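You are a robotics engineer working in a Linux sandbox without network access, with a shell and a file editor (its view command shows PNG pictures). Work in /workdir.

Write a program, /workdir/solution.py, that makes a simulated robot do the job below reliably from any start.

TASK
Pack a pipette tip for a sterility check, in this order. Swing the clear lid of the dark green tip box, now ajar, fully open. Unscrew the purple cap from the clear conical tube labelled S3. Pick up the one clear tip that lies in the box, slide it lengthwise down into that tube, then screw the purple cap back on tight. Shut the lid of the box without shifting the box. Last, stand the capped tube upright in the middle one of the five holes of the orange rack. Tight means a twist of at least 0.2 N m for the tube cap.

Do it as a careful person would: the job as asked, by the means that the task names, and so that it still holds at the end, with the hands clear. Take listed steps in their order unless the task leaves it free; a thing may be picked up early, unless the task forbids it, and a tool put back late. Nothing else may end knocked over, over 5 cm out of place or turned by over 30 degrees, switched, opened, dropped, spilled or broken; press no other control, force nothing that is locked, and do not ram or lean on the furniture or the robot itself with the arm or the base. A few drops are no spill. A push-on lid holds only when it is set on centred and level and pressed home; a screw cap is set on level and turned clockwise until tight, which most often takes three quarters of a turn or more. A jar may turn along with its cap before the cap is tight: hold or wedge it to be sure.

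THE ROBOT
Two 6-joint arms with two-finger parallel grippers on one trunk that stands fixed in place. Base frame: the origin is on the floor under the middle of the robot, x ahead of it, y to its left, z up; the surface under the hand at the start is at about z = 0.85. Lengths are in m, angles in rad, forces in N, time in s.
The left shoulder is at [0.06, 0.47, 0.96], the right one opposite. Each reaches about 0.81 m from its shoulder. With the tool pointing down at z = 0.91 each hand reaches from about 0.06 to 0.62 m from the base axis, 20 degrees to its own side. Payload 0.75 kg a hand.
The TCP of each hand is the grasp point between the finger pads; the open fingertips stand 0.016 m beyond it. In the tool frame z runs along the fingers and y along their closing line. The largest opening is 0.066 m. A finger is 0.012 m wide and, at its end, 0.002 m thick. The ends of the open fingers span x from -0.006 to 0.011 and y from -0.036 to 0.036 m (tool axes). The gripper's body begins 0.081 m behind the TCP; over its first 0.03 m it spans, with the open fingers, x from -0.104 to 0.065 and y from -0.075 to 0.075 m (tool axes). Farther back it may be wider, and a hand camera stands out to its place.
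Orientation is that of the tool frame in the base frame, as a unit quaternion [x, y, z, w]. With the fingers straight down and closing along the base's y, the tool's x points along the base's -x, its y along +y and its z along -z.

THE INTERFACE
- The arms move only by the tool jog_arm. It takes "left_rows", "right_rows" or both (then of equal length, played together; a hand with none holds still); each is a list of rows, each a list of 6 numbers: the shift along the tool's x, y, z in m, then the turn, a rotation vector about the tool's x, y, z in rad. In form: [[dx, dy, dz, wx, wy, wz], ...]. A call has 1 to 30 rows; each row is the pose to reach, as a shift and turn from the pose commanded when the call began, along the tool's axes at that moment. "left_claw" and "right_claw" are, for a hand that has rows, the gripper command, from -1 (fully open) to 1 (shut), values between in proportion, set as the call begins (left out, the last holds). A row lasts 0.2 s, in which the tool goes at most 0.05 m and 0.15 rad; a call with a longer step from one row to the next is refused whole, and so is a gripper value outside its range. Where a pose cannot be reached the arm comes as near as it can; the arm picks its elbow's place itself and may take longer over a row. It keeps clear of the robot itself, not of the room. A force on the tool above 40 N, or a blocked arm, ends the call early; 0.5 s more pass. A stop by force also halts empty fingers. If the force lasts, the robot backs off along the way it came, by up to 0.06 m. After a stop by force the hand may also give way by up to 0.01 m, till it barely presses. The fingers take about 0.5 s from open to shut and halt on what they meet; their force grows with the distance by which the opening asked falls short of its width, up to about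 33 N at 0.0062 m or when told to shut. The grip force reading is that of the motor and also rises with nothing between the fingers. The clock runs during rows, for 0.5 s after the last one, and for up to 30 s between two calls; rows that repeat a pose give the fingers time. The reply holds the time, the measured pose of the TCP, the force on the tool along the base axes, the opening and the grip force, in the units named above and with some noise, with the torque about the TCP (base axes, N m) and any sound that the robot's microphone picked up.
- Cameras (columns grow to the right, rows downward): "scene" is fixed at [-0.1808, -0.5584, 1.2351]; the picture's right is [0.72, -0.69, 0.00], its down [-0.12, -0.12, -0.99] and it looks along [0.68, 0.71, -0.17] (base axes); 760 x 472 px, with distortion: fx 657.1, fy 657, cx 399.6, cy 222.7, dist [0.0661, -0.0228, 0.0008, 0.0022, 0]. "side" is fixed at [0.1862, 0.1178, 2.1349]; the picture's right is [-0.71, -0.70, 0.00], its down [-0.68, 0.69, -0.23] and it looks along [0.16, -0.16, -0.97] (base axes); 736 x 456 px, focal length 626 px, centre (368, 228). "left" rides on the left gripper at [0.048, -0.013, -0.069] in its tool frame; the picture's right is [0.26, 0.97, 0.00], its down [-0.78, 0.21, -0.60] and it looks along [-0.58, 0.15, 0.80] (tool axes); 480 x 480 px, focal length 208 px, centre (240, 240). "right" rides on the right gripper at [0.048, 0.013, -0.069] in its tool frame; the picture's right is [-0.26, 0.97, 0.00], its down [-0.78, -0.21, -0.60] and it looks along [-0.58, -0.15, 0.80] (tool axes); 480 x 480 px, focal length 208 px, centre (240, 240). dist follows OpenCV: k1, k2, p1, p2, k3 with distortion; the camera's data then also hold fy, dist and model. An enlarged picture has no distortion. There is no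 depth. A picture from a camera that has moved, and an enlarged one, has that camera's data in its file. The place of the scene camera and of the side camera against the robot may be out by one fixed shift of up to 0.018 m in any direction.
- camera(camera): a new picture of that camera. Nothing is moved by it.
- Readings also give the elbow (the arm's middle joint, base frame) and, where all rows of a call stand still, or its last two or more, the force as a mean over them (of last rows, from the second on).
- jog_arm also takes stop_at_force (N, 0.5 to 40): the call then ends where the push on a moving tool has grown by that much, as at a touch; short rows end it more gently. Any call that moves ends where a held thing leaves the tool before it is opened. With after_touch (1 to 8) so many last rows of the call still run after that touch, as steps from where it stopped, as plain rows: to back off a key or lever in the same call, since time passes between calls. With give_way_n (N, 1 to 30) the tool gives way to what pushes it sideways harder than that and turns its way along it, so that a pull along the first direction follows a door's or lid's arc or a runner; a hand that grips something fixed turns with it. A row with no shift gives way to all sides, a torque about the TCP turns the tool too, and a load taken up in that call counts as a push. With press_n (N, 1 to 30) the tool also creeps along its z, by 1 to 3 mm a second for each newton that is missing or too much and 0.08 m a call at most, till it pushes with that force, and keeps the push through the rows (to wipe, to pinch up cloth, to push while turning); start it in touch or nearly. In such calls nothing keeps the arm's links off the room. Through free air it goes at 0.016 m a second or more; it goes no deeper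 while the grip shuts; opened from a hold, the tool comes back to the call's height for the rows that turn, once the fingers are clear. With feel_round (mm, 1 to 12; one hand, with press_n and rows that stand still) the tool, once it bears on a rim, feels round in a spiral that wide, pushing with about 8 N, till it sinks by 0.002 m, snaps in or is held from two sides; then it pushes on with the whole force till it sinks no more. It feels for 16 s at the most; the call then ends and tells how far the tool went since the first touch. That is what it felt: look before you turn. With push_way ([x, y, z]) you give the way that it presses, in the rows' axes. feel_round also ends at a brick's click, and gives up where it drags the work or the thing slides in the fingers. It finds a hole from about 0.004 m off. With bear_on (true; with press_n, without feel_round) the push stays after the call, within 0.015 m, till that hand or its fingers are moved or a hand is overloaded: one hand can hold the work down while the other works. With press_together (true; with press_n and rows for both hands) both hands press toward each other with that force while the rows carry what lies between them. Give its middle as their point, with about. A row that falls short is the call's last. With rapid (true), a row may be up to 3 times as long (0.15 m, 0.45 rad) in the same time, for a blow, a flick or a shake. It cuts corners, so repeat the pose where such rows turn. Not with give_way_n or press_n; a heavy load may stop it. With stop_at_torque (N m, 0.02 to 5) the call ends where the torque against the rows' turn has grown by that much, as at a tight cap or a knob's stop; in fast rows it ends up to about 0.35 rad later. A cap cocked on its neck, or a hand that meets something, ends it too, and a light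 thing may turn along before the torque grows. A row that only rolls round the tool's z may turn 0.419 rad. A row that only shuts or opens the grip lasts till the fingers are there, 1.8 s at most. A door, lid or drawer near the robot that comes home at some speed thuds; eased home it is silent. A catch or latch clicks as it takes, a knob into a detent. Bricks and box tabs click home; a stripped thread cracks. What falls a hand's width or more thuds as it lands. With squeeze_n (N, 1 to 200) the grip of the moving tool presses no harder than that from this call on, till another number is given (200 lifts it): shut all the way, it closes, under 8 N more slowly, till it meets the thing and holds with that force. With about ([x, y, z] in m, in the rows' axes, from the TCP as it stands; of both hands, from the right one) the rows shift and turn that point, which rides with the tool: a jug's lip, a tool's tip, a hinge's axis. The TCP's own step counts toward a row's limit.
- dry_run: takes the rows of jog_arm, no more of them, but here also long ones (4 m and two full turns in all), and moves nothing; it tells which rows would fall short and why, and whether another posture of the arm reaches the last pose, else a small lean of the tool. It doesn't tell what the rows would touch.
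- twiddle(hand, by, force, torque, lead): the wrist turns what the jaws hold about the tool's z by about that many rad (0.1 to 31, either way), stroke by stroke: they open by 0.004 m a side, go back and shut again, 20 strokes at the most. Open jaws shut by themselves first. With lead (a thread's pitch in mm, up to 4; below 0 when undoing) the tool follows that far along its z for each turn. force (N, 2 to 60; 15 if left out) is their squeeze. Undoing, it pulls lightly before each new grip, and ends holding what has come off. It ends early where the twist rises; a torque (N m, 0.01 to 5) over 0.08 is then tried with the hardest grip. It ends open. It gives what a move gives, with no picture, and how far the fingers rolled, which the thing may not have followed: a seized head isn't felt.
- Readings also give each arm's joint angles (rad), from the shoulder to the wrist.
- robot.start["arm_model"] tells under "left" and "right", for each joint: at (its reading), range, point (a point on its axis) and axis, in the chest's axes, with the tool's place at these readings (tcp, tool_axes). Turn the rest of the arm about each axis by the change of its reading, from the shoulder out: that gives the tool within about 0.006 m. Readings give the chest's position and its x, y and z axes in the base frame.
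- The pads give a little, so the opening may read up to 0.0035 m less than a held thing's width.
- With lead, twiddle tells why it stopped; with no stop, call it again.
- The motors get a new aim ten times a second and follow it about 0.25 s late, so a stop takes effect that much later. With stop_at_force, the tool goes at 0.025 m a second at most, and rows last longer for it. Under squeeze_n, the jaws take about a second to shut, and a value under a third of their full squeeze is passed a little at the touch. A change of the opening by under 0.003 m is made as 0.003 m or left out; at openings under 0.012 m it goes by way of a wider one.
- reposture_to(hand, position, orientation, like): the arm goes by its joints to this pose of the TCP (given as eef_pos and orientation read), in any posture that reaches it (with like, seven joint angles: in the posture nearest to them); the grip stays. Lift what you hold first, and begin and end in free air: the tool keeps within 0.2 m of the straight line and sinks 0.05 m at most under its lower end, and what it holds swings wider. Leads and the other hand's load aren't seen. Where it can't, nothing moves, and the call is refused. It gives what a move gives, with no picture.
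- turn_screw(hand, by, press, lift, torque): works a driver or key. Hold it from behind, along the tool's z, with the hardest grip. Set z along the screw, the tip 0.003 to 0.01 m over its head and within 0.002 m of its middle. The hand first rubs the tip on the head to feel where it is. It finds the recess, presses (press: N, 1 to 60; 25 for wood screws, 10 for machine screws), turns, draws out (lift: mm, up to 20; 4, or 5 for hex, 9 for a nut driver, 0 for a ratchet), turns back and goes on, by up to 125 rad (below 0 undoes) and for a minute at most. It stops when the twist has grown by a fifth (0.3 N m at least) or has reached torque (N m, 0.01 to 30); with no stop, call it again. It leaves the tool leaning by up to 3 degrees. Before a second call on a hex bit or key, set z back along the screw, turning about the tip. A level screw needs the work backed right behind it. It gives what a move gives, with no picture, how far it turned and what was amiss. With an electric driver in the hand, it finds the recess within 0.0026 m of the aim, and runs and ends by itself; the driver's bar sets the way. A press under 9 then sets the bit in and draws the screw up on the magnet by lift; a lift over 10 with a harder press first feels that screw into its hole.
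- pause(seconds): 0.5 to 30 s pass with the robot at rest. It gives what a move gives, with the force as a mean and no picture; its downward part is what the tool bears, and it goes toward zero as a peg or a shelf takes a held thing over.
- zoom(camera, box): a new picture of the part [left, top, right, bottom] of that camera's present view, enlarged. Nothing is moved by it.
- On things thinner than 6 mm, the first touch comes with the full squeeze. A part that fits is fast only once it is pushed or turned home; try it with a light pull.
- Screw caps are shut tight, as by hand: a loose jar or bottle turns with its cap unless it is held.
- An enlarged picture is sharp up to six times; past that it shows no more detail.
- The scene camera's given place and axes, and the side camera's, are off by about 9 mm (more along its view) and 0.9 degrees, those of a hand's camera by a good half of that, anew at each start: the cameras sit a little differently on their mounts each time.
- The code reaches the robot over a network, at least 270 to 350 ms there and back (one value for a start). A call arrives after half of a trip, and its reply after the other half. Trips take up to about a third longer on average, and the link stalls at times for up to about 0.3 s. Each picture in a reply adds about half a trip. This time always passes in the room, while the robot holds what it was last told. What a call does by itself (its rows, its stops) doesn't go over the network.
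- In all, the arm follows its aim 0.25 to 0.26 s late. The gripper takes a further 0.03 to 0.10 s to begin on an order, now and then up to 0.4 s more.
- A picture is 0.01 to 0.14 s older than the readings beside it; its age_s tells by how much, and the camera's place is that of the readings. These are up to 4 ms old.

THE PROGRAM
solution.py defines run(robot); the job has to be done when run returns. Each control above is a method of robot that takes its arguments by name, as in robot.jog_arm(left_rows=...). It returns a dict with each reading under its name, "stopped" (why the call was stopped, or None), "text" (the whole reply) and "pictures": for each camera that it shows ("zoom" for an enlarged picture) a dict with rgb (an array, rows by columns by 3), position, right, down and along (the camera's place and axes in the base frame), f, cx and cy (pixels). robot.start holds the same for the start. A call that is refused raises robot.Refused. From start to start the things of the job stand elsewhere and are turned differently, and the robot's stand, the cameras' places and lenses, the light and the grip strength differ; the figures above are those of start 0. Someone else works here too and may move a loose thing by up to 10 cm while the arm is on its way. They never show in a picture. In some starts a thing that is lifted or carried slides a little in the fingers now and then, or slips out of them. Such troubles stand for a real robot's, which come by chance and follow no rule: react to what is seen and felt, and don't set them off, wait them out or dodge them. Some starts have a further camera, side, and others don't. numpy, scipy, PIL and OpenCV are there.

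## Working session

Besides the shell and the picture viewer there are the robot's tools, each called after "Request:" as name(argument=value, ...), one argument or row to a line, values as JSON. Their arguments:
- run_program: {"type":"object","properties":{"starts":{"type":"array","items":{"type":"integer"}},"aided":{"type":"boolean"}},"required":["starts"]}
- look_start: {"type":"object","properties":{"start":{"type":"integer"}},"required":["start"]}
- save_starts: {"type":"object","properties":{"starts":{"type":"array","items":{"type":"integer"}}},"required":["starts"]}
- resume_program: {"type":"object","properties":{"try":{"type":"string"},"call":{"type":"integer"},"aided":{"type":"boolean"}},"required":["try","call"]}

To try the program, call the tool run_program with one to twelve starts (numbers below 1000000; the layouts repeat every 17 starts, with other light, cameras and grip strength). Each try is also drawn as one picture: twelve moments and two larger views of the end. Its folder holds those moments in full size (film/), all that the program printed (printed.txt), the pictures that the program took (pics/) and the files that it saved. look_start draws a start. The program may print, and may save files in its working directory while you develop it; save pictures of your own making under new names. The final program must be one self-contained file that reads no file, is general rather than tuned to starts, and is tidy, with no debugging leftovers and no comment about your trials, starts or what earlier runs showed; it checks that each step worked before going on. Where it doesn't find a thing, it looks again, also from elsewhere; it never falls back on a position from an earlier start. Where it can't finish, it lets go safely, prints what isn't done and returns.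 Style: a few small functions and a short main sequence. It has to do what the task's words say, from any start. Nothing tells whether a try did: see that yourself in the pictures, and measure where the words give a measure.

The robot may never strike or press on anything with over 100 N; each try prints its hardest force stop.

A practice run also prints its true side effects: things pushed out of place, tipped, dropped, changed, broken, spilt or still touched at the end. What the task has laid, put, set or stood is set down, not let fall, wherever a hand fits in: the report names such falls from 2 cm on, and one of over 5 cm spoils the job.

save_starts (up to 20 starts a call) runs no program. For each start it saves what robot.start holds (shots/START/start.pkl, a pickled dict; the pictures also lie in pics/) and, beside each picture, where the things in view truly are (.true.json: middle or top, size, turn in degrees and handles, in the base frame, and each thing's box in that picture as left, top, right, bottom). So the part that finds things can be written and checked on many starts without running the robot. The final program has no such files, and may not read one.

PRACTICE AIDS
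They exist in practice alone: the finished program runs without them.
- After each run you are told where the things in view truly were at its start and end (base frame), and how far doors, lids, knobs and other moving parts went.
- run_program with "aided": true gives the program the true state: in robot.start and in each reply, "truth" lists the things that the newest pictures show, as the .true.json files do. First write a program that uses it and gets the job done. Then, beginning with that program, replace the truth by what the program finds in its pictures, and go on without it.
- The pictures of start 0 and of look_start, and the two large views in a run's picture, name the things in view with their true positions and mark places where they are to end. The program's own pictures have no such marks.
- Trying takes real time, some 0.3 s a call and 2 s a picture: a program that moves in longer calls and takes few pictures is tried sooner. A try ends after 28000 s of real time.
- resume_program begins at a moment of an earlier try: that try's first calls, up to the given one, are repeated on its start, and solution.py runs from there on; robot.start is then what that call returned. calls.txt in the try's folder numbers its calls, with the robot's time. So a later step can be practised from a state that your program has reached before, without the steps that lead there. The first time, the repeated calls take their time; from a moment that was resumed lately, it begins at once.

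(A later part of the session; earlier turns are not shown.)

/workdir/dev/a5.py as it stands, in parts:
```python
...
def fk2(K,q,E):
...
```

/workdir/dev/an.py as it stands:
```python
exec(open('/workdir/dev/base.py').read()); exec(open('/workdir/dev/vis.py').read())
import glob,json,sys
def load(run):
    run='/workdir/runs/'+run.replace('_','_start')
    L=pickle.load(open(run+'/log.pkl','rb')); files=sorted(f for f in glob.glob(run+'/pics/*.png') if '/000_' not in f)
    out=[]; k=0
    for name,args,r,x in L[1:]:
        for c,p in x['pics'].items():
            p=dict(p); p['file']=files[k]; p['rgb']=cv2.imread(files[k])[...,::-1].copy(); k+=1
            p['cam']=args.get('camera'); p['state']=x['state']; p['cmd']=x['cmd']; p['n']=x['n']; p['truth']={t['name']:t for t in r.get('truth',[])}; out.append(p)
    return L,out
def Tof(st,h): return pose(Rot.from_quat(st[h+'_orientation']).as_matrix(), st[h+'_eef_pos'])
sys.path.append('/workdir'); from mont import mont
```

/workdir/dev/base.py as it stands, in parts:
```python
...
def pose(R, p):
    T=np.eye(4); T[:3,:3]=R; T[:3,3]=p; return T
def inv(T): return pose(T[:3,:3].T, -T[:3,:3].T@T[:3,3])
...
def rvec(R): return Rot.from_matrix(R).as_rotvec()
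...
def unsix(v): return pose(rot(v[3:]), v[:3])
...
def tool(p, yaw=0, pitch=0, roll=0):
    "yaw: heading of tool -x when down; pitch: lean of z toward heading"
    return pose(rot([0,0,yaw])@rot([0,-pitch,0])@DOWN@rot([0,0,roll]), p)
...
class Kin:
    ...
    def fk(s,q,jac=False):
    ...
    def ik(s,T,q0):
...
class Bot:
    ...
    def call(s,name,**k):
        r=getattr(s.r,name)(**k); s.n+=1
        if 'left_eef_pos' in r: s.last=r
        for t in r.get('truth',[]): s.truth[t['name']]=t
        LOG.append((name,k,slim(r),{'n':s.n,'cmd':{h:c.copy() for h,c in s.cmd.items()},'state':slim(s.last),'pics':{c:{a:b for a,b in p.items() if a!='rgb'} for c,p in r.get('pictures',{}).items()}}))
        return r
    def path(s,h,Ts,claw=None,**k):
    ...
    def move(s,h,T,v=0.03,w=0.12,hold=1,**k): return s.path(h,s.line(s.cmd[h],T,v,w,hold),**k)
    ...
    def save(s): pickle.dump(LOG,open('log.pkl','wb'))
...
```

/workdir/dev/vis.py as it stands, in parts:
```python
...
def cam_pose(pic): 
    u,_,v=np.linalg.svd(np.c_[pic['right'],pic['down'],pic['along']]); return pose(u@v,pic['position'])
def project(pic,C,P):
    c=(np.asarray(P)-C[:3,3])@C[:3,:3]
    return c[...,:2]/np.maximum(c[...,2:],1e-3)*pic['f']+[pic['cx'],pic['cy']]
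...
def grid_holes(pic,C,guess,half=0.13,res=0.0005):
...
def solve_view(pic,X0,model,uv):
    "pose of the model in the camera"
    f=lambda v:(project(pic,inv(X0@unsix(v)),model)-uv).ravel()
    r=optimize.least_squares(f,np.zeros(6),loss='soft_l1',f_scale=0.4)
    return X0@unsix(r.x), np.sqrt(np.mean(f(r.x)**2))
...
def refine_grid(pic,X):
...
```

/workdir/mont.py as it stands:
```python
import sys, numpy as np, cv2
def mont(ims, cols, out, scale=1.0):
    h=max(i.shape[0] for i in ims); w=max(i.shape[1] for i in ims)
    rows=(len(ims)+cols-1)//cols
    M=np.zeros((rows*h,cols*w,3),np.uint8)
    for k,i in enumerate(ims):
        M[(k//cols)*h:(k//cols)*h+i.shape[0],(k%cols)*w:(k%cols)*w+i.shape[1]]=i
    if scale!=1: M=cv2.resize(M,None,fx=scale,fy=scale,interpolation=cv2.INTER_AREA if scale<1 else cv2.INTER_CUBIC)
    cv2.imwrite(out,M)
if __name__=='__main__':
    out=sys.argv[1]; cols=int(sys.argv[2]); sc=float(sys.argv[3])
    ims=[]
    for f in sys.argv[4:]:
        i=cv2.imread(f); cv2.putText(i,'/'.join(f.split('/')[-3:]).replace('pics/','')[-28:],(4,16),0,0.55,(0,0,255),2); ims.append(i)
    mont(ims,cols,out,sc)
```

```bash
cd /workdir; cat > dev/a6.py <<'E'
exec(open('/workdir/dev/a5.py').read().split("def fit")[0])
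CORN=np.array([[x,y,0] for x in(-0.033,0.033) for y in(-0.052,0.052)])
def dirs(C,P):
    c=(P-C[:3,3])@C[:3,:3]; return c/np.linalg.norm(c,axis=1)[:,None]
def grav(K,q):
    T,Jm,P,A=K.fk(q,True); g=np.array([0,0,-1.]); W=P[4]
    pts=[(1,(P[1]+P[2])/2,0.8),(2,(P[2]+P[3])/2,0.4),(3,(P[3]+P[4])/2,0.3),(5,T[:3,3]-0.11*T[:3,2]-0.015*T[:3,0],0.7)]
    return np.array([sum(m*9.8*A[j]@np.cross(c-P[j],g) for k,c,m in pts if k>=j) for j in range(6)])
def fit(res,K,idx,B,feat=None,v0=None):
    M=inv(res[0][1])@res[0][2]; nf=0 if feat is None else feat.shape[2]; n=12+len(idx)+nf; Z=np.zeros((6,6))
    pre=[inv(fk2(K,r[0],Z))@r[2]@inv(M) for r in res]
    def f(v):
        out=[]; E=np.zeros(36); E[idx]=v[12:12+len(idx)]; E=E.reshape(6,6)
        for k,((q,T,C,Ct,_,_),P) in enumerate(zip(res,pre)):
            Cm=fk2(K,q+v[:6]+(feat[k]@v[-nf:] if nf else 0),E)@P@unsix(v[6:12])@M
            X=inv(Cm)@pose(np.eye(3),B); Y=inv(Ct)@pose(np.eye(3),B)
            out+=list(np.r_[(X[:3,3]-Y[:3,3])*1000, rvec(X[:3,:3]@Y[:3,:3].T)*150])
        return np.r_[out,v*3]
    o=optimize.least_squares(f,np.zeros(n) if v0 is None else np.r_[v0,np.zeros(n-len(v0))],method='lm'); e=o.fun[:-n].reshape(-1,6); v=o.x
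    return np.sqrt((e**2).mean()),v,e
if __name__=='__main__':
  for run,h in(('_4','right'),('_4','left'),('_14','right'),('_14','left')):
    st,res=pickle.load(open(f'v/r005{run}.pkl','rb')); th={t['name']:t for t in st['truth']}; B=np.array(th['tip box']['centre'])+[0,0,0.045]
    K=Kin(st,h); rr=[r for r in res if r[5]==h and abs(r[0]-K.at).max()>0.05]+[r for r in pickle.load(open(f'v/r004{run}.pkl','rb'))[1] if r[5]==h]
    e,v,E=fit(rr,K,[],B); print(run,h,len(rr),'plain %.2f'%e)
    e,v,E=fit(rr,K,[0,1,2],B); print('  base shift %.2f'%e,np.degrees(v[:6]).round(2),(v[6:9]*1000).round(1),np.degrees(v[9:12]).round(2),(v[12:]*1000).round(1), abs(E).max(0).round(1))
    o=[(fit(rr,K,[0,1,2,i],B,v0=v),i) for i in range(4,36) if i%6!=3]; o.sort(key=lambda x:x[0][0])
    print('  ',[(i//6,i%6,round(float(r[0]),2),round(float(r[1][15]),4)) for r,i in o[:4]])
    Q=np.array([r[0] for r in rr]); G=np.array([grav(K,q) for q in Q])
    for nm,X in(('sgnG',np.tanh(G/0.03)),('G',G),('q',Q)):
        out=[]
        for j in range(6):
            F=np.zeros((len(rr),6,1)); F[:,j,0]=X[:,j]; e,w,_=fit(rr,K,[0,1,2],B,F,v); out.append('%.2f(%5.2f)'%(e,np.degrees(w[-1])))
        print('  ',nm.ljust(5),*out)
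E
time python3 dev/a6.py
```

```text
_4 right 22 plain 1.19
  base shift 0.71 [-1.01 -0.28 -0.14  4.71  1.63 -2.26] [-4.5  4.3  0.9] [0.27 0.34 2.85] [-0.8 -9.6 -0.1] [3.3 2.3 2.7 1.3 1.  1. ]
   [(4, 5, 0.6, 0.016), (4, 4, 0.6, -0.005), (4, 0, 0.65, 0.0017), (5, 1, 0.65, 0.0017)]
   sgnG  0.71( 0.00) 0.71(-0.14) 0.71(-0.07) 0.71(-0.02) 0.71(-0.03) 0.71( 0.04)
   G     0.71( 0.00) 0.70( 0.02) 0.70(-0.14) 0.70(-0.13) 0.70(-0.18) 0.71( 0.27)
   q     0.71( 0.05) 0.70( 0.11) 0.70(-0.13) 0.70( 0.10) 0.71( 0.02) 0.71(-0.03)
_4 left 30 plain 0.66
  base shift 0.40 [ 1.58  0.18 -0.62 -5.14 -1.53 -2.52] [-0.3 -5.6 -0.9] [ 0.46 -0.62  0.09] [ 1.9 -4.2 -6.3] [2.3 1.4 0.9 0.6 0.6 0.7]
   [(2, 4, 0.37, 0.0019), (1, 2, 0.37, -0.004), (0, 4, 0.38, 0.0051), (4, 4, 0.38, -0.0012)]
   sgnG  0.40( 0.00) 0.40( 0.09) 0.40(-0.31) 0.40(-0.00) 0.40(-0.38) 0.40(-0.03)
   G     0.40( 0.00) 0.39( 0.03) 0.40(-0.07) 0.40(-0.05) 0.40( 0.02) 0.40(-0.55)
   q     0.37(-0.30) 0.38( 0.14) 0.39(-0.09) 0.39( 0.09) 0.40( 0.01) 0.40(-0.00)
_14 right 27 plain 1.55
  base shift 1.16 [-1.74 -0.29  0.11  4.77  2.89  7.87] [-2.7 -3.2 -0.7] [ -0.19   0.25 -10.45] [  0.7 -10.2  -1.7] [4.9 4.3 2.7 1.7 1.4 1.2]
   [(0, 4, 1.13, -0.0114), (5, 5, 1.14, -0.0026), (0, 5, 1.14, 0.0066), (4, 2, 1.14, -0.0025)]
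   sgnG  1.16( 0.00) 1.16(-0.15) 1.16( 0.06) 1.10(-0.22) 1.16(-2.21) 1.16( 0.01)
   G     1.16( 0.00) 1.16( 0.01) 1.15(-0.39) 1.11(-0.69) 1.16(-0.15) 1.16(-0.04)
   q     1.16(-0.13) 1.16( 0.07) 1.15( 0.19) 1.12( 0.23) 1.15(-0.14) 1.16(-0.02)
_14 left 29 plain 0.35
  base shift 0.24 [-0.45 -0.26 -0.1   1.7   0.73  1.45] [-3.4 -3.4  9.6] [0.18 0.42 4.59] [1.1 3.5 0.4] [1.2 0.6 0.5 0.3 0.5 0.2]
   [(0, 5, 0.19, -0.0045), (0, 4, 0.23, -0.0035), (5, 5, 0.24, 0.0004), (4, 4, 0.24, -0.0002)]
   sgnG  0.24( 0.00) 0.24(-0.13) 0.24(-0.05) 0.24( 0.00) 0.24( 0.40) 0.24( 0.00)
   G     0.24( 0.00) 0.24( 0.00) 0.24( 0.02) 0.24(-0.00) 0.24( 0.03) 0.24(-0.07)
   q     0.24( 0.00) 0.24( 0.01) 0.24(-0.01) 0.24(-0.02) 0.24( 0.01) 0.24(-0.01)
real	0m58.499s
user	0m58.624s
sys	0m0.052s
```

```bash
cd /workdir; cat > dev/a7.py <<'E'
exec(open('/workdir/dev/a6.py').read().split("if __name__")[0])
for run,h in(('_14','right'),('_4','right')):
    st,res=pickle.load(open(f'v/r005{run}.pkl','rb')); th={t['name']:t for t in st['truth']}; B=np.array(th['tip box']['centre'])+[0,0,0.045]
    K=Kin(st,h); rr=[r for r in res if r[5]==h and abs(r[0]-K.at).max()>0.05]+[r for r in pickle.load(open(f'v/r004{run}.pkl','rb'))[1] if r[5]==h]
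    e,v,E=fit(rr,K,[0,1,2],B); M=inv(rr[0][1])@rr[0][2]
    rows=[]
    for r,x in zip(rr,E):
        Tt=r[3]@inv(M)@inv(unsix(v[6:12])); P=inv(K.fk(r[0]))@r[2]@inv(M)
        dW=(Tt[:3,3]-0.2*Tt[:3,2])-(r[1][:3,3]-0.2*r[1][:3,2])
        rows.append((r[0][4],str(r[0].round(2))+' res '+str(x.round(1))+' wrist '+str((dW*1000).round(1))+' fk '+str((P[:3,3]*1000).round(1))))
    for _,s in sorted(rows): print(s)
E
python3 dev/a7.py
```

```text
[ 0.46 -0.46  2.32 -1.39 -0.47  2.46] res [ 0.2  0.2  0.2 -0.1  0.1  0.5] wrist [ 11.  -10.5   0.3] fk [-0.2  0.6  0.2]
[ 0.68 -0.47  2.33 -1.16 -0.27 -0.83] res [ 0.1 -0.8  0.2 -0.1 -0.5 -0.4] wrist [ 13.  -10.5  -1. ] fk [-0.1 -0.5 -0.5]
[ 0.75 -0.34  2.28 -1.07 -0.25 -1.51] res [ 0.7 -1.5 -0.4  0.5 -0.3 -0.4] wrist [ 14.3 -10.8  -0.2] fk [-0.5 -0.2 -0.4]
[ 0.68 -0.44  2.34  0.92 -0.12  0.66] res [-4.9  4.3  2.2 -1.7 -1.4 -0.9] wrist [11.9 -8.8  1.6] fk [ 0.4 -0.2 -0.3]
[ 0.74 -0.2   2.13  0.7  -0.1   0.45] res [-3.8  2.1  0.5 -1.2 -1.1 -1. ] wrist [13.4 -9.6  2.1] fk [ 0.3  0.4 -0.3]
[ 0.78 -0.28  2.17  1.45 -0.09 -0.21] res [-1.9  0.2 -0.7  0.  -0.3 -0.6] wrist [13.3 -9.8  1.7] fk [ 0.6  1.  -0.4]
[ 0.94 -0.56  2.38  0.26 -0.03 -2.41] res [ 1.8  2.9 -0.9  1.7  1.4  0.1] wrist [ 6.6 -4.1  0.7] fk [ 0.3 -0.2 -0.3]
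[ 0.71 -0.19  2.08  0.87  0.02  0.25] res [ 4.1 -2.4 -2.7  0.2  0.3  0.2] wrist [11.5 -8.1  5. ] fk [ 0.8  0.5 -0.4]
[ 0.81 -0.28  2.14 -0.96  0.16  2.1 ] res [-0.6 -0.2  0.3 -0.2  0.3  0. ] wrist [13.6 -9.8  0.3] fk [ 0.4 -0.2  0. ]
[ 0.93 -0.27  2.05 -0.48  0.17 -2.  ] res [-0.9  1.6  1.8 -0.5 -0.2 -1. ] wrist [14.2 -9.6  0.1] fk [ 0.2 -0.9 -0.3]
[ 0.73 -0.63  2.37 -1.2   0.33 -2.62] res [ 1.1 -0.8  0.4  0.5  0.1  0.4] wrist [12.1 -8.6  0.5] fk [ 0.5  0.3 -0.4]
[ 0.35 -0.71  2.3   0.69  0.4   1.18] res [ 4.3 -4.2 -1.6  1.7  0.7  1.1] wrist [ 10.3 -10.   -0.6] fk [ 0.6 -0.4 -0.3]
[ 0.42 -0.23  1.99  0.49  0.6  -0.48] res [ 1.4  0.4  0.5 -0.6  0.6  0.7] wrist [ 11.9 -13.1  -0.3] fk [-0.2  0.  -0.4]
[ 0.73 -0.35  1.94 -0.23  0.61  2.78] res [-0.8 -0.6 -0.2  0.4 -0.1 -0.3] wrist [ 13.6 -10.7   1.1] fk [ 1.2 -0.2 -0.6]
[ 1.24 -0.49  2.03 -0.58  0.97 -1.03] res [-0.7  0.  -0.1  0.3 -0.4 -0.8] wrist [13.4 -7.2 -0.4] fk [-0.2  0.4 -0.5]
[ 0.97 -0.03  1.53 -0.38  1.    0.6 ] res [ 0.3  0.1  0.3 -0.7  0.1 -0.3] wrist [ 15.5 -10.3   1. ] fk [-0.1  0.3 -0.2]
[ 1.07 -0.26  1.72 -0.53  1.03  2.23] res [ 0.4 -0.1  0.2 -0.4  0.6  0. ] wrist [15.1 -8.1  1.1] fk [ 0.6  0.4 -0.2]
[ 0.19 -0.19  1.91  1.01  1.04 -1.35] res [ 0.5  0.7  0.3 -0.9  0.4  0.5] wrist [ 10.1 -14.7  -0.7] fk [-0.7  0.3 -0.5]
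[ 0.67 -0.39  1.76  0.11  1.05  1.57] res [ 0.7 -0.6 -0.1  0.3  0.3  0.1] wrist [ 12.9 -10.6   0.8] fk [ 0.5  0.4 -0.1]
[ 0.62  0.37  1.02  0.07  1.26 -0.48] res [ 0.1 -0.3  0.5 -0.4  0.2 -0.1] wrist [ 16.4 -16.7   1.6] fk [-0.   0.2  0.1]
[ 1.22 -0.17  1.56 -0.73  1.3  -0.72] res [-0.8  0.1 -0.1  0.1 -0.7 -0.9] wrist [15.1 -8.3  0.2] fk [-0.6  0.1 -0.6]
[ 0.52  0.13  1.25  0.57  1.52 -1.06] res [-0.3 -0.2 -0.1 -0.4  0.1 -0.2] wrist [ 13.5 -16.2   1.6] fk [-0.2 -0.2 -0.6]
[ 1.35  0.45  0.95 -0.92  1.55 -0.02] res [-1.1  0.6 -0.  -0.6 -1.1 -1.1] wrist [20.2 -7.3  0.4] fk [-0.5  0.1 -0.6]
[ 1.39  0.59  0.7  -1.08  1.59 -0.41] res [-1.3  0.  -0.1 -0.1 -1.3 -1.2] wrist [21.1 -7.2  0.3] fk [-0.6  0.6 -0.2]
[ 0.14  0.68  0.69  0.94  1.62 -1.26] res [ 1.4 -1.6 -1.2 -0.3  0.7  0.3] wrist [ 10.  -21.4   0.3] fk [-0.1  0.1 -0.2]
[ 0.81  0.62  0.48 -0.2   1.76  0.76] res [-0.2 -0.   0.3 -0.7  0.3 -0.4] wrist [ 17.8 -14.2   2.2] fk [0.3 1.  0.2]
[ 0.94  0.56  0.56 -0.33  1.87  0.87] res [ 0.3  0.3  0.5 -1.1  0.1 -0.2] wrist [ 18.5 -12.6   1.7] fk [ 0.4  0.8 -0.4]
[ 0.66 -0.51  2.38  0.59  0.06  0.57] res [ 3.3 -1.6 -2.7 -0.   1.   0.3] wrist [ 5.3 -8.   2.6] fk [-0.9 -0.2  0.2]
[ 0.64 -0.58  2.39  0.3   0.11 -2.19] res [-1.   2.3  1.7  0.2 -0.7 -0.9] wrist [ 5.3 -7.6 -0.6] fk [-0.5  0.9  0.2]
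[ 0.7  -0.52  2.36 -0.6   0.15 -0.93] res [ 2.4 -0.  -0.5  0.4 -0.  -0.4] wrist [ 6.4 -8.8 -1.4] fk [-0.3  0.1  0.1]
[ 0.6  -0.56  2.36 -0.38  0.16  1.96] res [-0.9 -0.1 -0.   0.2  0.6  0.1] wrist [  7.4 -10.1  -0.5] fk [-0.9 -0.3  0.2]
[ 0.7  -0.56  2.35 -0.46  0.18  1.59] res [-0.6 -0.1 -0.  -0.   0.4 -0.1] wrist [ 8.2 -9.7  0. ] fk [-0.3 -0.2  0.3]
[ 0.58 -0.56  2.36  0.68  0.18 -2.6 ] res [-0.7 -0.5 -0.6  0.7 -0.7 -0.9] wrist [ 6.1 -9.5 -0.7] fk [-0.   0.2  0. ]
[ 0.7  -0.57  2.35 -0.18  0.19  1.38] res [ 0.2 -0.4 -0.2 -0.1  0.6  0.1] wrist [ 7.9 -9.8  0.4] fk [-1.1  0.2 -0.4]
[ 0.64 -0.61  2.37 -0.38  0.2   1.49] res [-0.3 -0.2  0.  -0.1  0.5  0.3] wrist [ 7.5 -9.9 -0.5] fk [-0.9 -0.   0.1]
[ 0.41 -0.35  1.96  0.42  1.02 -0.78] res [-0.3 -0.5 -0.4 -0.1 -0.1  0.4] wrist [  7.6 -12.    0.6] fk [0.1 0.3 0.4]
[ 0.1  -0.57  1.92  0.6   1.39 -0.63] res [-0.4  0.9  0.6 -0.7  0.2  0.8] wrist [  6.  -12.   -0.7] fk [-0.1 -0.   0.2]
[ 1.34 -0.28  1.78 -0.59  1.43  1.58] res [ 0.1  0.2  0.7 -0.4  0.2 -0.7] wrist [12.2 -8.9  0.3] fk [-0.2 -0.4  0.2]
[ 1.2  -0.48  1.7  -0.61  1.44  0.43] res [-0.1 -0.8  0.4  0.1  0.  -0.7] wrist [ 9.6 -8.2  0.2] fk [ 0.1 -0.1  0.4]
[ 1.22 -0.11  1.68 -0.65  1.48  1.41] res [-0.5 -0.2  0.7 -0.2  0.  -0.8] wrist [13.1 -9.2  1.2] fk [-0.3 -0.1  0. ]
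[-0.01  0.25  1.44  0.86  1.6  -1.59] res [ 0.2  0.1 -0.9 -1.1 -0.   0.4] wrist [  5.1 -16.7   0.2] fk [-0.7  0.1  0.2]
[-0.02 -0.4   1.47  0.6   1.63 -0.77] res [-0.5  0.8  0.4 -0.7  0.   0.8] wrist [  4.9 -12.4  -0.3] fk [-0.3  0.4  0.2]
[ 1.42 -0.71  1.98 -0.58  1.67 -1.78] res [ 0.2 -0.1  0.4  0.9  0.6 -0.2] wrist [ 7.5 -7.4 -0.9] fk [-0.6  0.3  0. ]
[ 0.37 -0.01  1.26  0.13  1.81  1.46] res [ 0.3  0.1  0.4  1.3 -0.   0. ] wrist [  8.9 -16.8  -0.4] fk [-0.6  0.2  0.5]
[0.58 0.34 0.94 0.06 1.85 0.62] res [-0.   0.7  0.4  1.   0.2  0. ] wrist [ 13.2 -15.9   1.6] fk [-0.4  0.   0.3]
[ 1.47 -0.18  1.38 -0.7   1.88  0.74] res [-0.4  0.1  0.3 -0.2 -0.2 -1. ] wrist [11.9 -7.5  0.8] fk [-0.2 -0.2  0.1]
[ 0.36 -0.15  1.06  0.03  1.88  0.19] res [ 0.2 -0.1 -0.1  0.7  0.3  0.4] wrist [  8.7 -13.6   0.9] fk [-0.1 -0.3  0. ]
[ 0.72  0.48  0.56  0.04  2.08 -1.18] res [-0.7 -0.6 -0.6 -0.2  0.5  0.2] wrist [ 12.1 -15.2   2. ] fk [-1.   0.6  0.4]
[ 0.46  0.5   0.58  0.07  2.12 -0.05] res [-0.5 -0.  -0.   0.5  1.   0.3] wrist [ 11.  -17.1   1. ] fk [0.3 0.2 0.3]
```

```bash
cd /workdir; cat > dev/a8.py <<'E'
exec(open('/workdir/dev/a6.py').read().split("if __name__")[0])
for run in('003_start0','004_start1','004_start4','004_start14'):
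  L=pickle.load(open(f'runs/{run}/log.pkl','rb')); st=L[0][2]
  for h in('right','left'):
    K=Kin(st,h); prev=K.at; D=[]
    for name,a,r,x in L[1:]:
        if name=='jog_arm' and h+'_rows' in a:
            q=np.array(r[h+'_joint angles'])[J]; c,_=K.ik(x['cmd'][h],q)
            T,Jm,_,_=K.fk(q,True); tau=Jm.T@np.r_[r[h+'_ft_force'],r[h+'_torque']]
            D.append((np.degrees(q-c),np.degrees(q-prev),tau,grav(K,q))); prev=q
    if len(D)<5: continue
    D=np.array(D); print(run,h)
    for j in range(6):
        s=''
        for sg in(1,-1):
            m=D[:,1,j]*sg>3; s+='  dir%+d: %5.2f+-%.2f tau %5.2f+-%.2f'%(sg,np.median(D[m,0,j]),D[m,0,j].std(),np.median(D[m,2,j]),D[m,2,j].std()) if m.any() else ' '*40
        A=np.c_[D[:,2,j],D[:,3,j],np.ones(len(D))]; w=np.linalg.lstsq(A,D[:,0,j],rcond=None)[0]
        print('  ',j,s,' fit',w.round(2),'res %.2f'%(A@w-D[:,0,j]).std())
E
python3 dev/a8.py; grep -n -A22 "clock" runs/002_start0/printed.txt | head -0; python3 - <<'E'
import pickle
L=pickle.load(open('/workdir/runs/005_start4/log.pkl','rb'))
print(L[2][2]['text'].split('truth')[0][:300]); print([ (l[0],l[2].get('clock')) for l in L[1:12]])
E
python3 mont.py v/a.png 3 1.0 runs/005_start4/pics/*[1-9]_right.png runs/005_start4/pics/*[1-9]_left.png; ls runs/005_start4/pics/*_right.png
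```

```text
003_start0 right
   0   dir+1: -0.20+-0.12 tau -1.06+-0.90  dir-1: -0.10+-0.13 tau  1.09+-0.86  fit [ 0.02  0.   -0.1 ] res 0.15
   1   dir+1: -0.21+-0.40 tau  2.91+-1.39  dir-1:  1.10+-0.88 tau -0.47+-1.81  fit [-0.22  0.02  0.32] res 0.72
   2   dir+1: -0.25+-0.46 tau -4.85+-5.37  dir-1:  0.39+-0.74 tau  6.74+-2.06  fit [ 0.09  1.79 -6.02] res 0.41
   3   dir+1:  0.09+-0.21 tau -0.07+-0.37  dir-1:  0.15+-0.20 tau  0.10+-0.31  fit [ 0.08 -0.08  0.14] res 0.21
   4   dir+1:  0.05+-0.38 tau  4.27+-1.65  dir-1:  0.22+-0.31 tau -3.24+-3.40  fit [-0.05 -1.51  0.43] res 0.32
   5   dir+1: -0.29+-0.17 tau -0.03+-0.04  dir-1:  0.09+-0.13 tau  0.02+-0.04  fit [ 2.14 -4.23 -0.07] res 0.18
004_start1 right
   0   dir+1:  0.05+-0.00 tau -1.12+-0.00  dir-1: -0.19+-0.39 tau  0.22+-1.43  fit [ 0.    0.   -0.22] res 0.37
   1   dir+1: -0.04+-0.51 tau  0.76+-1.44  dir-1:  1.08+-0.67 tau -0.14+-0.64  fit [-0.33  0.04  0.41] res 0.56
   2   dir+1: -0.37+-0.34 tau -4.73+-2.02  dir-1: -0.17+-0.83 tau  4.68+-2.31  fit [ 0.12  2.02 -6.9 ] res 0.53
   3   dir+1:  0.16+-0.12 tau  0.16+-0.64  dir-1:  0.30+-0.47 tau  0.31+-0.35  fit [ 0.21 -0.77  0.18] res 0.29
   4   dir+1: -0.44+-0.30 tau  2.06+-2.06  dir-1:  0.50+-0.04 tau -2.63+-0.28  fit [-0.04  0.46  0.1 ] res 0.50
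   5   dir+1: -0.28+-0.54 tau  0.01+-0.03  dir-1: -0.09+-0.16 tau  0.02+-0.06  fit [  5.08 -11.48  -0.16] res 0.32
004_start1 left
   0   dir+1:  0.09+-0.14 tau -0.78+-0.98  dir-1:  0.32+-0.20 tau  1.86+-0.70  fit [0.09 0.   0.22] res 0.19
   1   dir+1:  0.20+-0.16 tau  2.18+-2.74  dir-1:  0.62+-0.96 tau -0.07+-1.42  fit [-0.05 -0.11  1.15] res 0.63
   2   dir+1: -0.07+-0.63 tau -3.15+-4.65  dir-1:  0.22+-0.40 tau  6.07+-3.21  fit [ 0.08  0.96 -3.27] res 0.27
   3   dir+1: -0.80+-0.25 tau -0.20+-0.09  dir-1: -0.43+-0.32 tau  0.02+-0.34  fit [-0.2   0.24 -0.64] res 0.34
   4   dir+1:  0.21+-0.13 tau  4.85+-1.39  dir-1:  0.48+-0.45 tau  4.40+-2.60  fit [-0.03  1.39 -0.23] res 0.30
   5   dir+1: -0.11+-0.10 tau -0.03+-0.04  dir-1:  0.45+-0.29 tau -0.01+-0.03  fit [-4.43 -8.78 -0.  ] res 0.27
004_start4 right
   0   dir+1:  0.10+-0.23 tau  0.36+-1.28  dir-1: -0.05+-0.42 tau  0.86+-1.02  fit [ 0.03  0.   -0.03] res 0.37
   1   dir+1: -0.42+-0.23 tau  1.86+-1.33  dir-1:  0.37+-0.63 tau  0.78+-0.70  fit [ 0.07 -0.05  0.05] res 0.64
   2   dir+1:  0.41+-0.53 tau -1.34+-4.01  dir-1:  0.52+-0.31 tau  5.64+-0.84  fit [ 0.04 -0.57  2.27] res 0.45
   3   dir+1:  0.05+-0.13 tau -0.48+-0.54  dir-1: -0.28+-0.54 tau  0.18+-0.70  fit [ 0.29 -0.71  0.08] res 0.31
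   4   dir+1: -0.13+-0.20 tau  2.92+-2.14  dir-1: -0.06+-0.39 tau -2.01+-2.47  fit [-0.02 -0.28 -0.06] res 0.27
   5   dir+1:  0.00+-0.46 tau -0.02+-0.02  dir-1:  0.36+-0.24 tau  0.04+-0.04  fit [ 1.92 -4.91  0.15] res 0.40
004_start4 left
   0   dir+1: -0.05+-0.12 tau -1.18+-0.61  dir-1:  0.26+-0.15 tau  0.72+-0.26  fit [0.15 0.   0.18] res 0.12
   1   dir+1:  0.33+-0.33 tau  2.80+-1.16  dir-1:  2.44+-0.93 tau  0.04+-2.00  fit [ 0.03 -0.01  1.03] res 0.94
   2   dir+1: -0.37+-0.16 tau -5.10+-0.79  dir-1: -0.22+-0.92 tau  6.48+-3.73  fit [ 0.06  1.44 -5.17] res 0.60
   3   dir+1: -0.82+-0.12 tau -0.11+-0.23  dir-1: -0.63+-0.27 tau  0.19+-0.19  fit [ 0.19  0.85 -0.63] res 0.25
   4   dir+1:  0.18+-0.51 tau  3.28+-3.20  dir-1:  0.20+-0.12 tau  3.60+-3.90  fit [ 0.02  0.94 -0.07] res 0.37
   5   dir+1:  0.17+-0.23 tau -0.04+-0.05  dir-1:  0.22+-0.17 tau  0.03+-0.03  fit [-1.16 -4.28  0.13] res 0.20
004_start14 right
   0   dir+1: -0.29+-0.13 tau -0.92+-0.88  dir-1: -0.47+-0.61 tau  0.01+-0.79  fit [ 0.04  0.   -0.53] res 0.54
   1   dir+1: -0.67+-0.20 tau  1.87+-1.73  dir-1:  0.77+-0.79 tau -0.80+-0.88  fit [-0.18 -0.04  0.29] res 0.75
   2   dir+1:  0.03+-0.25 tau -4.37+-2.46  dir-1:  0.53+-0.51 tau  5.94+-2.34  fit [ 0.05 -0.08  0.61] res 0.43
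   3   dir+1:  0.71+-0.40 tau  0.30+-0.17  dir-1:  0.60+-0.41 tau  0.08+-0.48  fit [ 0.49 -0.61  0.54] res 0.33
   4   dir+1: -0.41+-0.14 tau  2.13+-3.26  dir-1:  0.32+-0.20 tau -2.19+-4.92  fit [-0.01  0.9  -0.17] res 0.43
   5   dir+1: -0.44+-0.64 tau -0.03+-0.05  dir-1: -0.40+-0.40 tau -0.02+-0.07  fit [  2.58 -10.97  -0.5 ] res 0.53
004_start14 left
   0   dir+1: -0.27+-0.18 tau -0.90+-1.00  dir-1: -0.08+-0.38 tau  0.25+-1.89  fit [-0.04  0.   -0.2 ] res 0.27
   1   dir+1: -0.34+-0.30 tau  3.80+-0.92  dir-1:  0.65+-0.46 tau -0.27+-1.63  fit [-0.3   0.11  0.14] res 0.31
   2   dir+1:  0.28+-0.50 tau -4.73+-4.78  dir-1:  0.59+-0.40 tau  7.39+-1.40  fit [ 0.03  1.06 -3.52] res 0.51
   3   dir+1:  0.01+-0.27 tau -0.29+-0.50  dir-1:  0.24+-0.25 tau  0.08+-0.23  fit [ 0.37 -1.09  0.34] res 0.23
   4   dir+1:  0.06+-0.10 tau  5.38+-0.82  dir-1:  0.10+-0.44 tau  3.82+-4.59  fit [ 0.02 -0.16  0.12] res 0.34
   5   dir+1: -0.26+-0.24 tau  0.00+-0.04  dir-1: -0.11+-0.21 tau  0.02+-0.04  fit [ 3.14 -6.4  -0.27] res 0.15
clock: 3.1
left_eef_pos: [0.2536, 0.4693, 1.1587]
left_orientation: [0.0, 1.0, 0.0, -0.002]
left_ft_force: [10.4, 1.7, 9.3]
left_torque: [-0.08, -0.32, -0.06]
left_opening: 0.066
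left_gripper_force: 0.0
left_joint angles: [0.002, -0.482, 0.0, 1.695, 0.0, 1.936, 0.002]
left_elbow: [-0.026, 0.4699, 1.
[('jog_arm', 1.3), ('reposture_to', 3.1), ('pause', 4.4), ('zoom', None), ('reposture_to', 7.2), ('pause', 8.6), ('zoom', None), ('reposture_to', 11.1), ('pause', 12.5), ('zoom', None), ('reposture_to', 15.7)]
runs/005_start4/pics/000_right.png
runs/005_start4/pics/088_right.png
runs/005_start4/pics/091_right.png
runs/005_start4/pics/093_right.png
```

View /workdir/v/a.png

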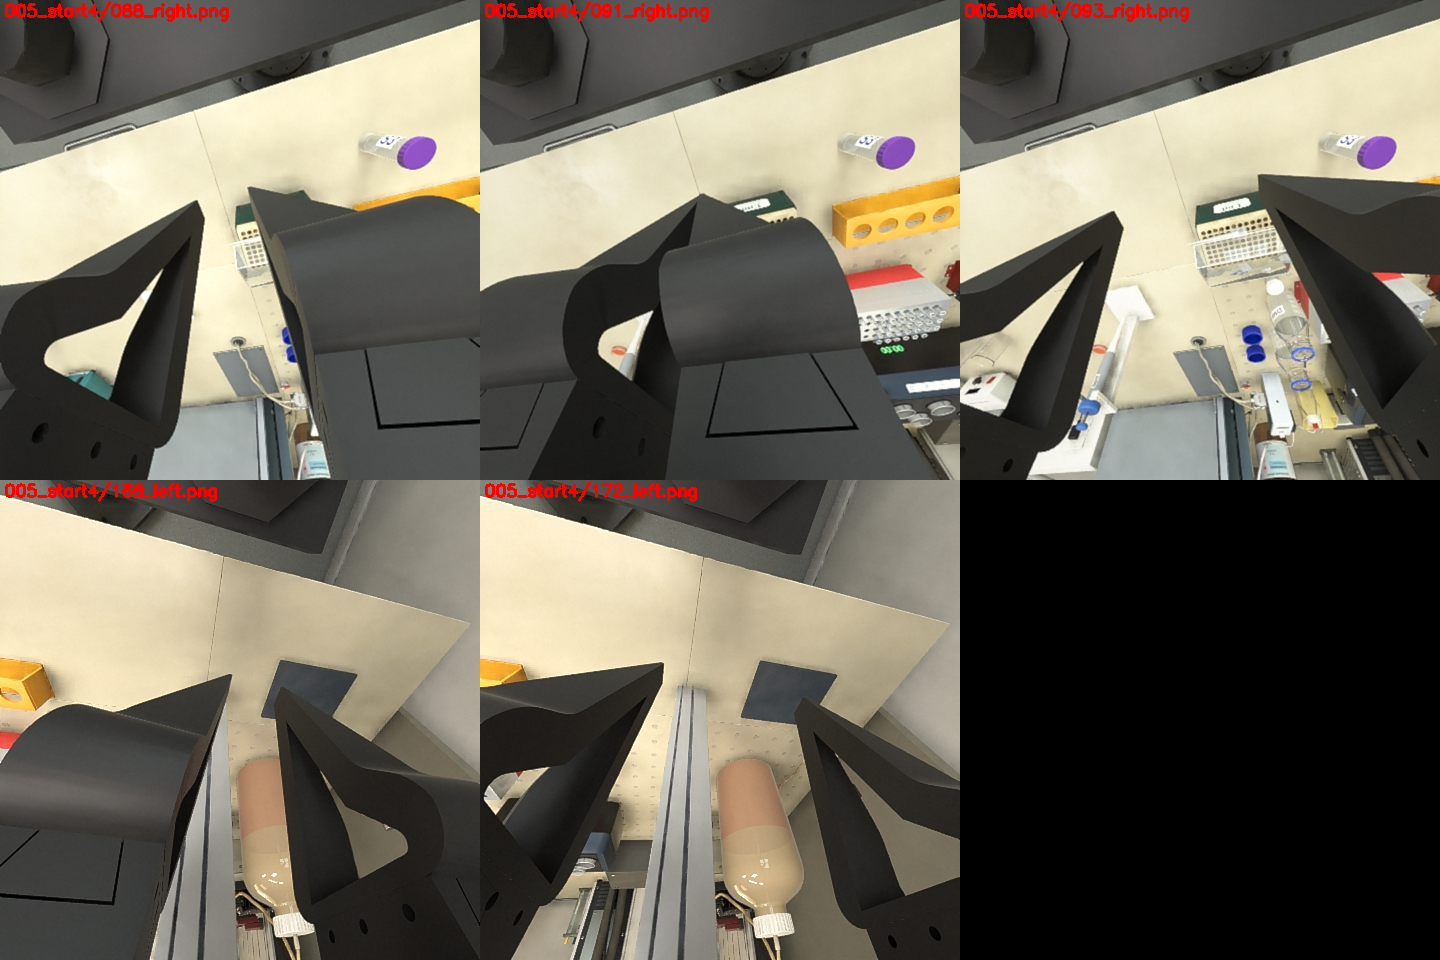

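```bash
cd /workdir; cat > dev/e4.py <<'E'
def run(robot):
    b=Bot(robot); h='right'; K=b.kin[h]
    try:
        b.move('left',tool([0.25,0.47,1.16]),v=0.045)
        T=tool([0.33,-0.1,1.05],0.8); b.move(h,T)
        q0,_=K.ik(T,b.q(h))
        def show(tag,c): 
            print(tag,np.degrees(c-q0).round(2),'q',np.degrees(b.q(h)-q0).round(2),'F',b.last['right_ft_force'],b.last['right_torque'],b.last['clock'])
        show('go',q0)
        for s in(1,2,5): b.call('pause',seconds=s); show('pause',q0)
        for a in [0.3,0.6,0.9,1.2,1.5,1.8,2.1,1.8,1.5,1.2,0.9,0.6,0.3,0,-0.3,-0.6,-0.9,-0.6,0,0.6]:
            c=q0+np.radians(a)*np.array([1,1,-1,1,1,1]); b.path(h,[K.fk(c)]*2); show('step',c)
        b.call('pause',seconds=3); show('pause',c)
    finally: b.save()
E
cat dev/base.py dev/e4.py > solution.py
```

```text
(no output)
```

Request:
run_program(
  starts=[4],
)

```text
start 4: the program ran to its end; ended at 45 s after 26 calls; force stops 0; side effects: none; picture: runs/006_start4/film.png
truly, at the start (base frame, m): tip box lid middle [0.437, -0.2, 0.972], turned to 29.8 degrees (shut 0.0, open 115.0); sample tube middle [0.322, -0.029, 0.906], turned -161.0 degrees; fresh pipette tip middle [0.399, -0.244, 0.943], turned 8.0 degrees; tube cap middle [0.322, -0.029, 0.96], turned -161.0 degrees; tip box middle [0.42, -0.2, 0.895], turned -90.0 degrees; dispensing stand middle [0.41, 0.675, 0.98], turned -90.0 degrees; sample pot cap middle [0.569, -0.146, 0.901], turned -90.0 degrees; sample pot middle [0.569, -0.146, 0.877], turned -90.0 degrees; pipette plunger middle [0.59, -0.5, 1.096], slid to -0.0 (shut 0.0, open 0.014); hand pipette middle [0.59, -0.5, 0.985], turned -90.0 degrees; glass vial middle [0.62, -0.061, 0.943], turned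 -77.0 degrees; tube rack middle [0.463, 0.06, 0.877], turned -90.0 degrees; carboy cap middle [0.704, 0.667, 1.034], turned -90.0 degrees; glass vial middle [0.62, -0.045, 0.943], turned -64.0 degrees
truly, at the end (base frame, m): tip box lid middle [0.437, -0.2, 0.972], turned to 29.8 degrees (shut 0.0, open 115.0); sample tube middle [0.322, -0.029, 0.906], turned -161.0 degrees; fresh pipette tip middle [0.399, -0.244, 0.943], turned 8.0 degrees; tube rack hole 3 top [0.463, 0.06, 0.854], turned -90.0 degrees; tube cap middle [0.322, -0.029, 0.96], turned -161.0 degrees; tip box middle [0.42, -0.2, 0.895], turned -90.0 degrees; tube rack middle [0.463, 0.06, 0.877], turned -90.0 degrees; sample pot cap middle [0.569, -0.146, 0.901], turned -90.0 degrees; sample pot middle [0.569, -0.146, 0.877], turned -90.0 degrees; glass vial middle [0.62, -0.061, 0.943], turned -77.0 degrees; glass vial middle [0.62, -0.045, 0.943], turned -64.0 degrees; glass vial middle [0.62, -0.029, 0.943], turned -101.0 degrees; glass vial middle [0.62, -0.013, 0.943], turned -88.0 degrees; glass vial middle [0.62, 0.004, 0.943], turned -75.0 degrees; glass vial middle [0.62, 0.02, 0.943], turned -62.0 degrees; glass vial middle [0.62, 0.036, 0.943], turned -99.0 degrees
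truly, parts that move: tip box lid turns from 0 (shut) to 115 (open) degrees: 29.8 at the start, 29.8 to 29.8 on the way, 29.8 at the end; pipette plunger slides from 0 (shut) to 14 (open) mm: -0 at the start, -0 to -0 on the way, -0 at the end
.77  0.32] F [-7.0, -11.6, -5.0] [0.18, -0.24, -0.02] 15.9
step [ 0.6  0.6 -0.6  0.6  0.6  0.6] q [ 0.62  0.43 -0.87  0.11  0.77  0.6 ] F [-7.6, -10.9, -5.2] [0.22, -0.27, 0.01] 17.2
step [ 0.9  0.9 -0.9  0.9  0.9  0.9] q [ 0.84  0.71 -0.87  0.4   1.17  0.83] F [-9.8, -14.8, -7.4] [0.26, -0.33, 0.03] 18.5
step [ 1.2  1.2 -1.2  1.2  1.2  1.2] q [ 1.13  0.71 -0.98  0.97  1.17  1.  ] F [-8.3, -13.6, -6.4] [0.19, -0.23, 0.0] 19.9
step [ 1.5  1.5 -1.5  1.5  1.5  1.5] q [ 1.42  1.23 -1.27  1.2   1.45  1.29] F [-13.3, -19.7, -11.0] [0.27, -0.3, 0.02] 21.1
step [ 1.8  1.8 -1.8  1.8  1.8  1.8] q [ 1.7   1.4  -1.38  1.37  1.63  1.63] F [-11.4, -16.7, -9.2] [0.29, -0.28, 0.02] 22.5
step [ 2.1  2.1 -2.1  2.1  2.1  2.1] q [ 2.05  1.8  -1.79  1.72  2.03  2.04] F [-12.9, -19.4, -9.9] [0.27, -0.32, -0.01] 23.8
step [ 1.8  1.8 -1.8  1.8  1.8  1.8] q [ 1.93  1.92 -2.07  1.72  2.26  2.04] F [-8.5, -10.6, -5.0] [-0.03, -0.04, -0.01] 25.1
step [ 1.5  1.5 -1.5  1.5  1.5  1.5] q [ 1.53  1.92 -2.01  1.72  1.85  1.69] F [5.5, 9.9, 7.5] [-0.28, 0.32, -0.05] 26.5
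step [ 1.2  1.2 -1.2  1.2  1.2  1.2] q [ 1.3   1.92 -1.79  1.2   1.63  1.41] F [7.8, 12.9, 8.4] [-0.27, 0.28, 0.01] 27.8
step [ 0.9  0.9 -0.9  0.9  0.9  0.9] q [ 0.9   1.92 -1.67  1.09  1.57  1.  ] F [8.4, 14.4, 8.3] [-0.27, 0.27, 0.02] 29.1
step [ 0.6  0.6 -0.6  0.6  0.6  0.6] q [ 0.73  1.92 -1.38  0.4   1.22  0.83] F [11.0, 17.2, 8.4] [-0.29, 0.27, -0.05] 30.4
step [ 0.3  0.3 -0.3  0.3  0.3  0.3] q [ 0.44  1.8  -1.27  0.17  1.05  0.49] F [11.7, 16.4, 9.1] [-0.3, 0.3, -0.03] 31.8
step [0. 0. 0. 0. 0. 0.] q [ 0.1   1.8  -0.41 -0.12  0.25  0.32] F [13.9, 19.5, 7.8] [-0.29, 0.32, -0.05] 33.1
step [-0.3 -0.3  0.3 -0.3 -0.3 -0.3] q [-0.3   1.69 -0.41 -0.12  0.25 -0.08] F [9.4, 12.7, 1.5] [0.14, 0.0, -0.08] 34.4
step [-0.6 -0.6  0.6 -0.6 -0.6 -0.6] q [-0.36  1.4  -0.07 -0.58 -0.15 -0.2 ] F [13.8, 20.5, 8.0] [-0.25, 0.33, -0.02] 35.7
step [-0.9 -0.9  0.9 -0.9 -0.9 -0.9] q [-0.65  0.89  0.39 -1.09 -0.67 -0.49] F [14.5, 21.0, 7.6] [-0.23, 0.31, -0.03] 37.1
step [-0.6 -0.6  0.6 -0.6 -0.6 -0.6] q [-0.65  0.89  0.39 -0.98 -0.67 -0.49] F [8.3, 10.2, 0.5] [0.08, -0.24, -0.01] 38.4
step [0. 0. 0. 0. 0. 0.] q [-0.19  0.89  0.11 -0.    0.08  0.03] F [-6.9, -11.3, -10.0] [0.25, -0.3, -0.01] 39.7
step [ 0.6  0.6 -0.6  0.6  0.6  0.6] q [ 0.5   0.89 -0.3   0.4   0.65  0.32] F [-8.7, -12.5, -9.7] [0.23, -0.22, -0.02] 41.0
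pause [ 0.6  0.6 -0.6  0.6  0.6  0.6] q [ 0.5   0.89 -0.47  0.4   0.65  0.32] F [-5.9, -9.6, -6.6] [0.14, -0.23, 0.04] 44.9
```

```bash
cd /workdir; head -8 runs/006_start4/printed.txt
```

```text
go [0. 0. 0. 0. 0. 0.] q [-0.07  0.08 -0.3  -0.17  0.77  0.32] F [-13.9, -17.9, -9.1] [-0.12, 0.19, -0.04] 3.8
pause [0. 0. 0. 0. 0. 0.] q [-0.07  0.08 -0.47 -0.17  0.77  0.32] F [-10.4, -16.4, -7.6] [-0.06, 0.18, -0.07] 5.7
pause [0. 0. 0. 0. 0. 0.] q [ 0.04  0.2  -0.58 -0.29  0.77  0.32] F [-8.8, -11.4, -5.0] [-0.05, 0.15, -0.03] 8.8
pause [0. 0. 0. 0. 0. 0.] q [ 0.04  0.2  -0.81 -0.29  0.77  0.32] F [-5.6, -8.1, -1.8] [-0.03, 0.09, -0.05] 14.6
step [ 0.3  0.3 -0.3  0.3  0.3  0.3] q [ 0.21  0.43 -0.81 -0.12  0.77  0.32] F [-7.0, -11.6, -5.0] [0.18, -0.24, -0.02] 15.9
step [ 0.6  0.6 -0.6  0.6  0.6  0.6] q [ 0.62  0.43 -0.87  0.11  0.77  0.6 ] F [-7.6, -10.9, -5.2] [0.22, -0.27, 0.01] 17.2
step [ 0.9  0.9 -0.9  0.9  0.9  0.9] q [ 0.84  0.71 -0.87  0.4   1.17  0.83] F [-9.8, -14.8, -7.4] [0.26, -0.33, 0.03] 18.5
step [ 1.2  1.2 -1.2  1.2  1.2  1.2] q [ 1.13  0.71 -0.98  0.97  1.17  1.  ] F [-8.3, -13.6, -6.4] [0.19, -0.23, 0.0] 19.9
```

```bash
cd /workdir; cat > dev/a9.py <<'E'
exec(open('/workdir/dev/an.py').read())
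L,pics=load('003_0'); B=pose(np.eye(3),[0.42,-0.15,0.94]); ims=[]
def lid(a,W=0.066,D=0.098,H=0.035):
    u=np.array([-np.cos(a),0,np.sin(a)]); n=np.array([np.sin(a),0,np.cos(a)]); p=np.array([0.05,0,-0.013]); y=np.array([0,1,0])
    V=np.array([[p+u*i+y*j+n*k for k in(0,H)] for i,j in((0.002,-W),(D,-W),(D,W),(0.002,W))])
    E=[(V[i,k],V[(i+1)%4,k]) for i in range(4) for k in(0,1)]+[(V[i,0],V[i,1]) for i in range(4)]
    E+=[(p+u*0.1+y*s*0.012,p+u*0.1+y*s*0.012-n*0.013) for s in(-1,1)]
    return E
for p in pics:
    if p['n'] not in (15,27,55,37,69,43): continue
    C=cam_pose(p); g=grid_holes(p,C,B[:3,3]); X,e=solve_view(p,inv(C)@B,*g); X,r,e,n=refine_grid(p,X)
    im=cv2.resize(p['rgb'][...,::-1],None,fx=1.4,fy=1.4,interpolation=cv2.INTER_CUBIC)
    for a,b in lid(np.radians(29.8),0.064,0.098,0.032):
        for t in np.linspace(0,1,15): cv2.circle(im,tuple((project(p,inv(X),a+(b-a)*t)*1.4).astype(int)),1,(0,0,255),-1)
    ims.append(im)
mont(ims,3,'v/a.png')
E
python3 dev/a9.py; cat > dev/a10.py <<'E'
exec(open('/workdir/dev/an.py').read())
for nm in('tube cap','tube rack','tip box'):
  S=[]
  for s in range(17):
    d=pickle.load(open(f'shots/{s}/start.pkl','rb'))
    for c in d['pictures']:
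        for t in json.load(open(f'shots/{s}/pics/000_{c}.true.json'))['things']:
            if t['name']==nm and 'box' in t:
                l,tp,r,b=t['box']; h=cv2.cvtColor(d['pictures'][c]['rgb'],cv2.COLOR_RGB2HSV_FULL)[max(tp,0):b,max(l,0):r].reshape(-1,3)*[360/255,1/255,1/255]
                m={'tube cap':(h[:,0]>240)&(h[:,0]<320)&(h[:,1]>0.25),'tube rack':(h[:,0]>20)&(h[:,0]<65)&(h[:,1]>0.5),'tip box':(h[:,0]>100)&(h[:,0]<210)&(h[:,1]>0.2)&(h[:,2]<0.5)}[nm]
                if m.sum()>60: S.append(np.percentile(h[m],[10,50,90],axis=0))
  S=np.array(S); print(nm,len(S)); print(' median range',S[:,1].min(0),S[:,1].max(0)); print(' p10 min',S[:,0].min(0),'p90 max',S[:,2].max(0))
E
python3 dev/a10.py
```

```text
tube cap 48
 median range [265.4118   0.4235   0.4   ] [286.5882   0.6      0.8667]
 p10 min [256.9412   0.3294   0.3333] p90 max [300.7059   0.6157   0.9922]
tube rack 36
 median range [35.2941  0.6353  0.6824] [46.5882  0.8353  0.9961]
 p10 min [31.0588  0.5255  0.1765] p90 max [55.0588  0.9098  1.    ]
tip box 50
 median range [120.       0.2235   0.149 ] [173.6471   0.3569   0.4196]
 p10 min [103.0588   0.2039   0.1333] p90 max [183.5294   0.4039   0.4431]
```

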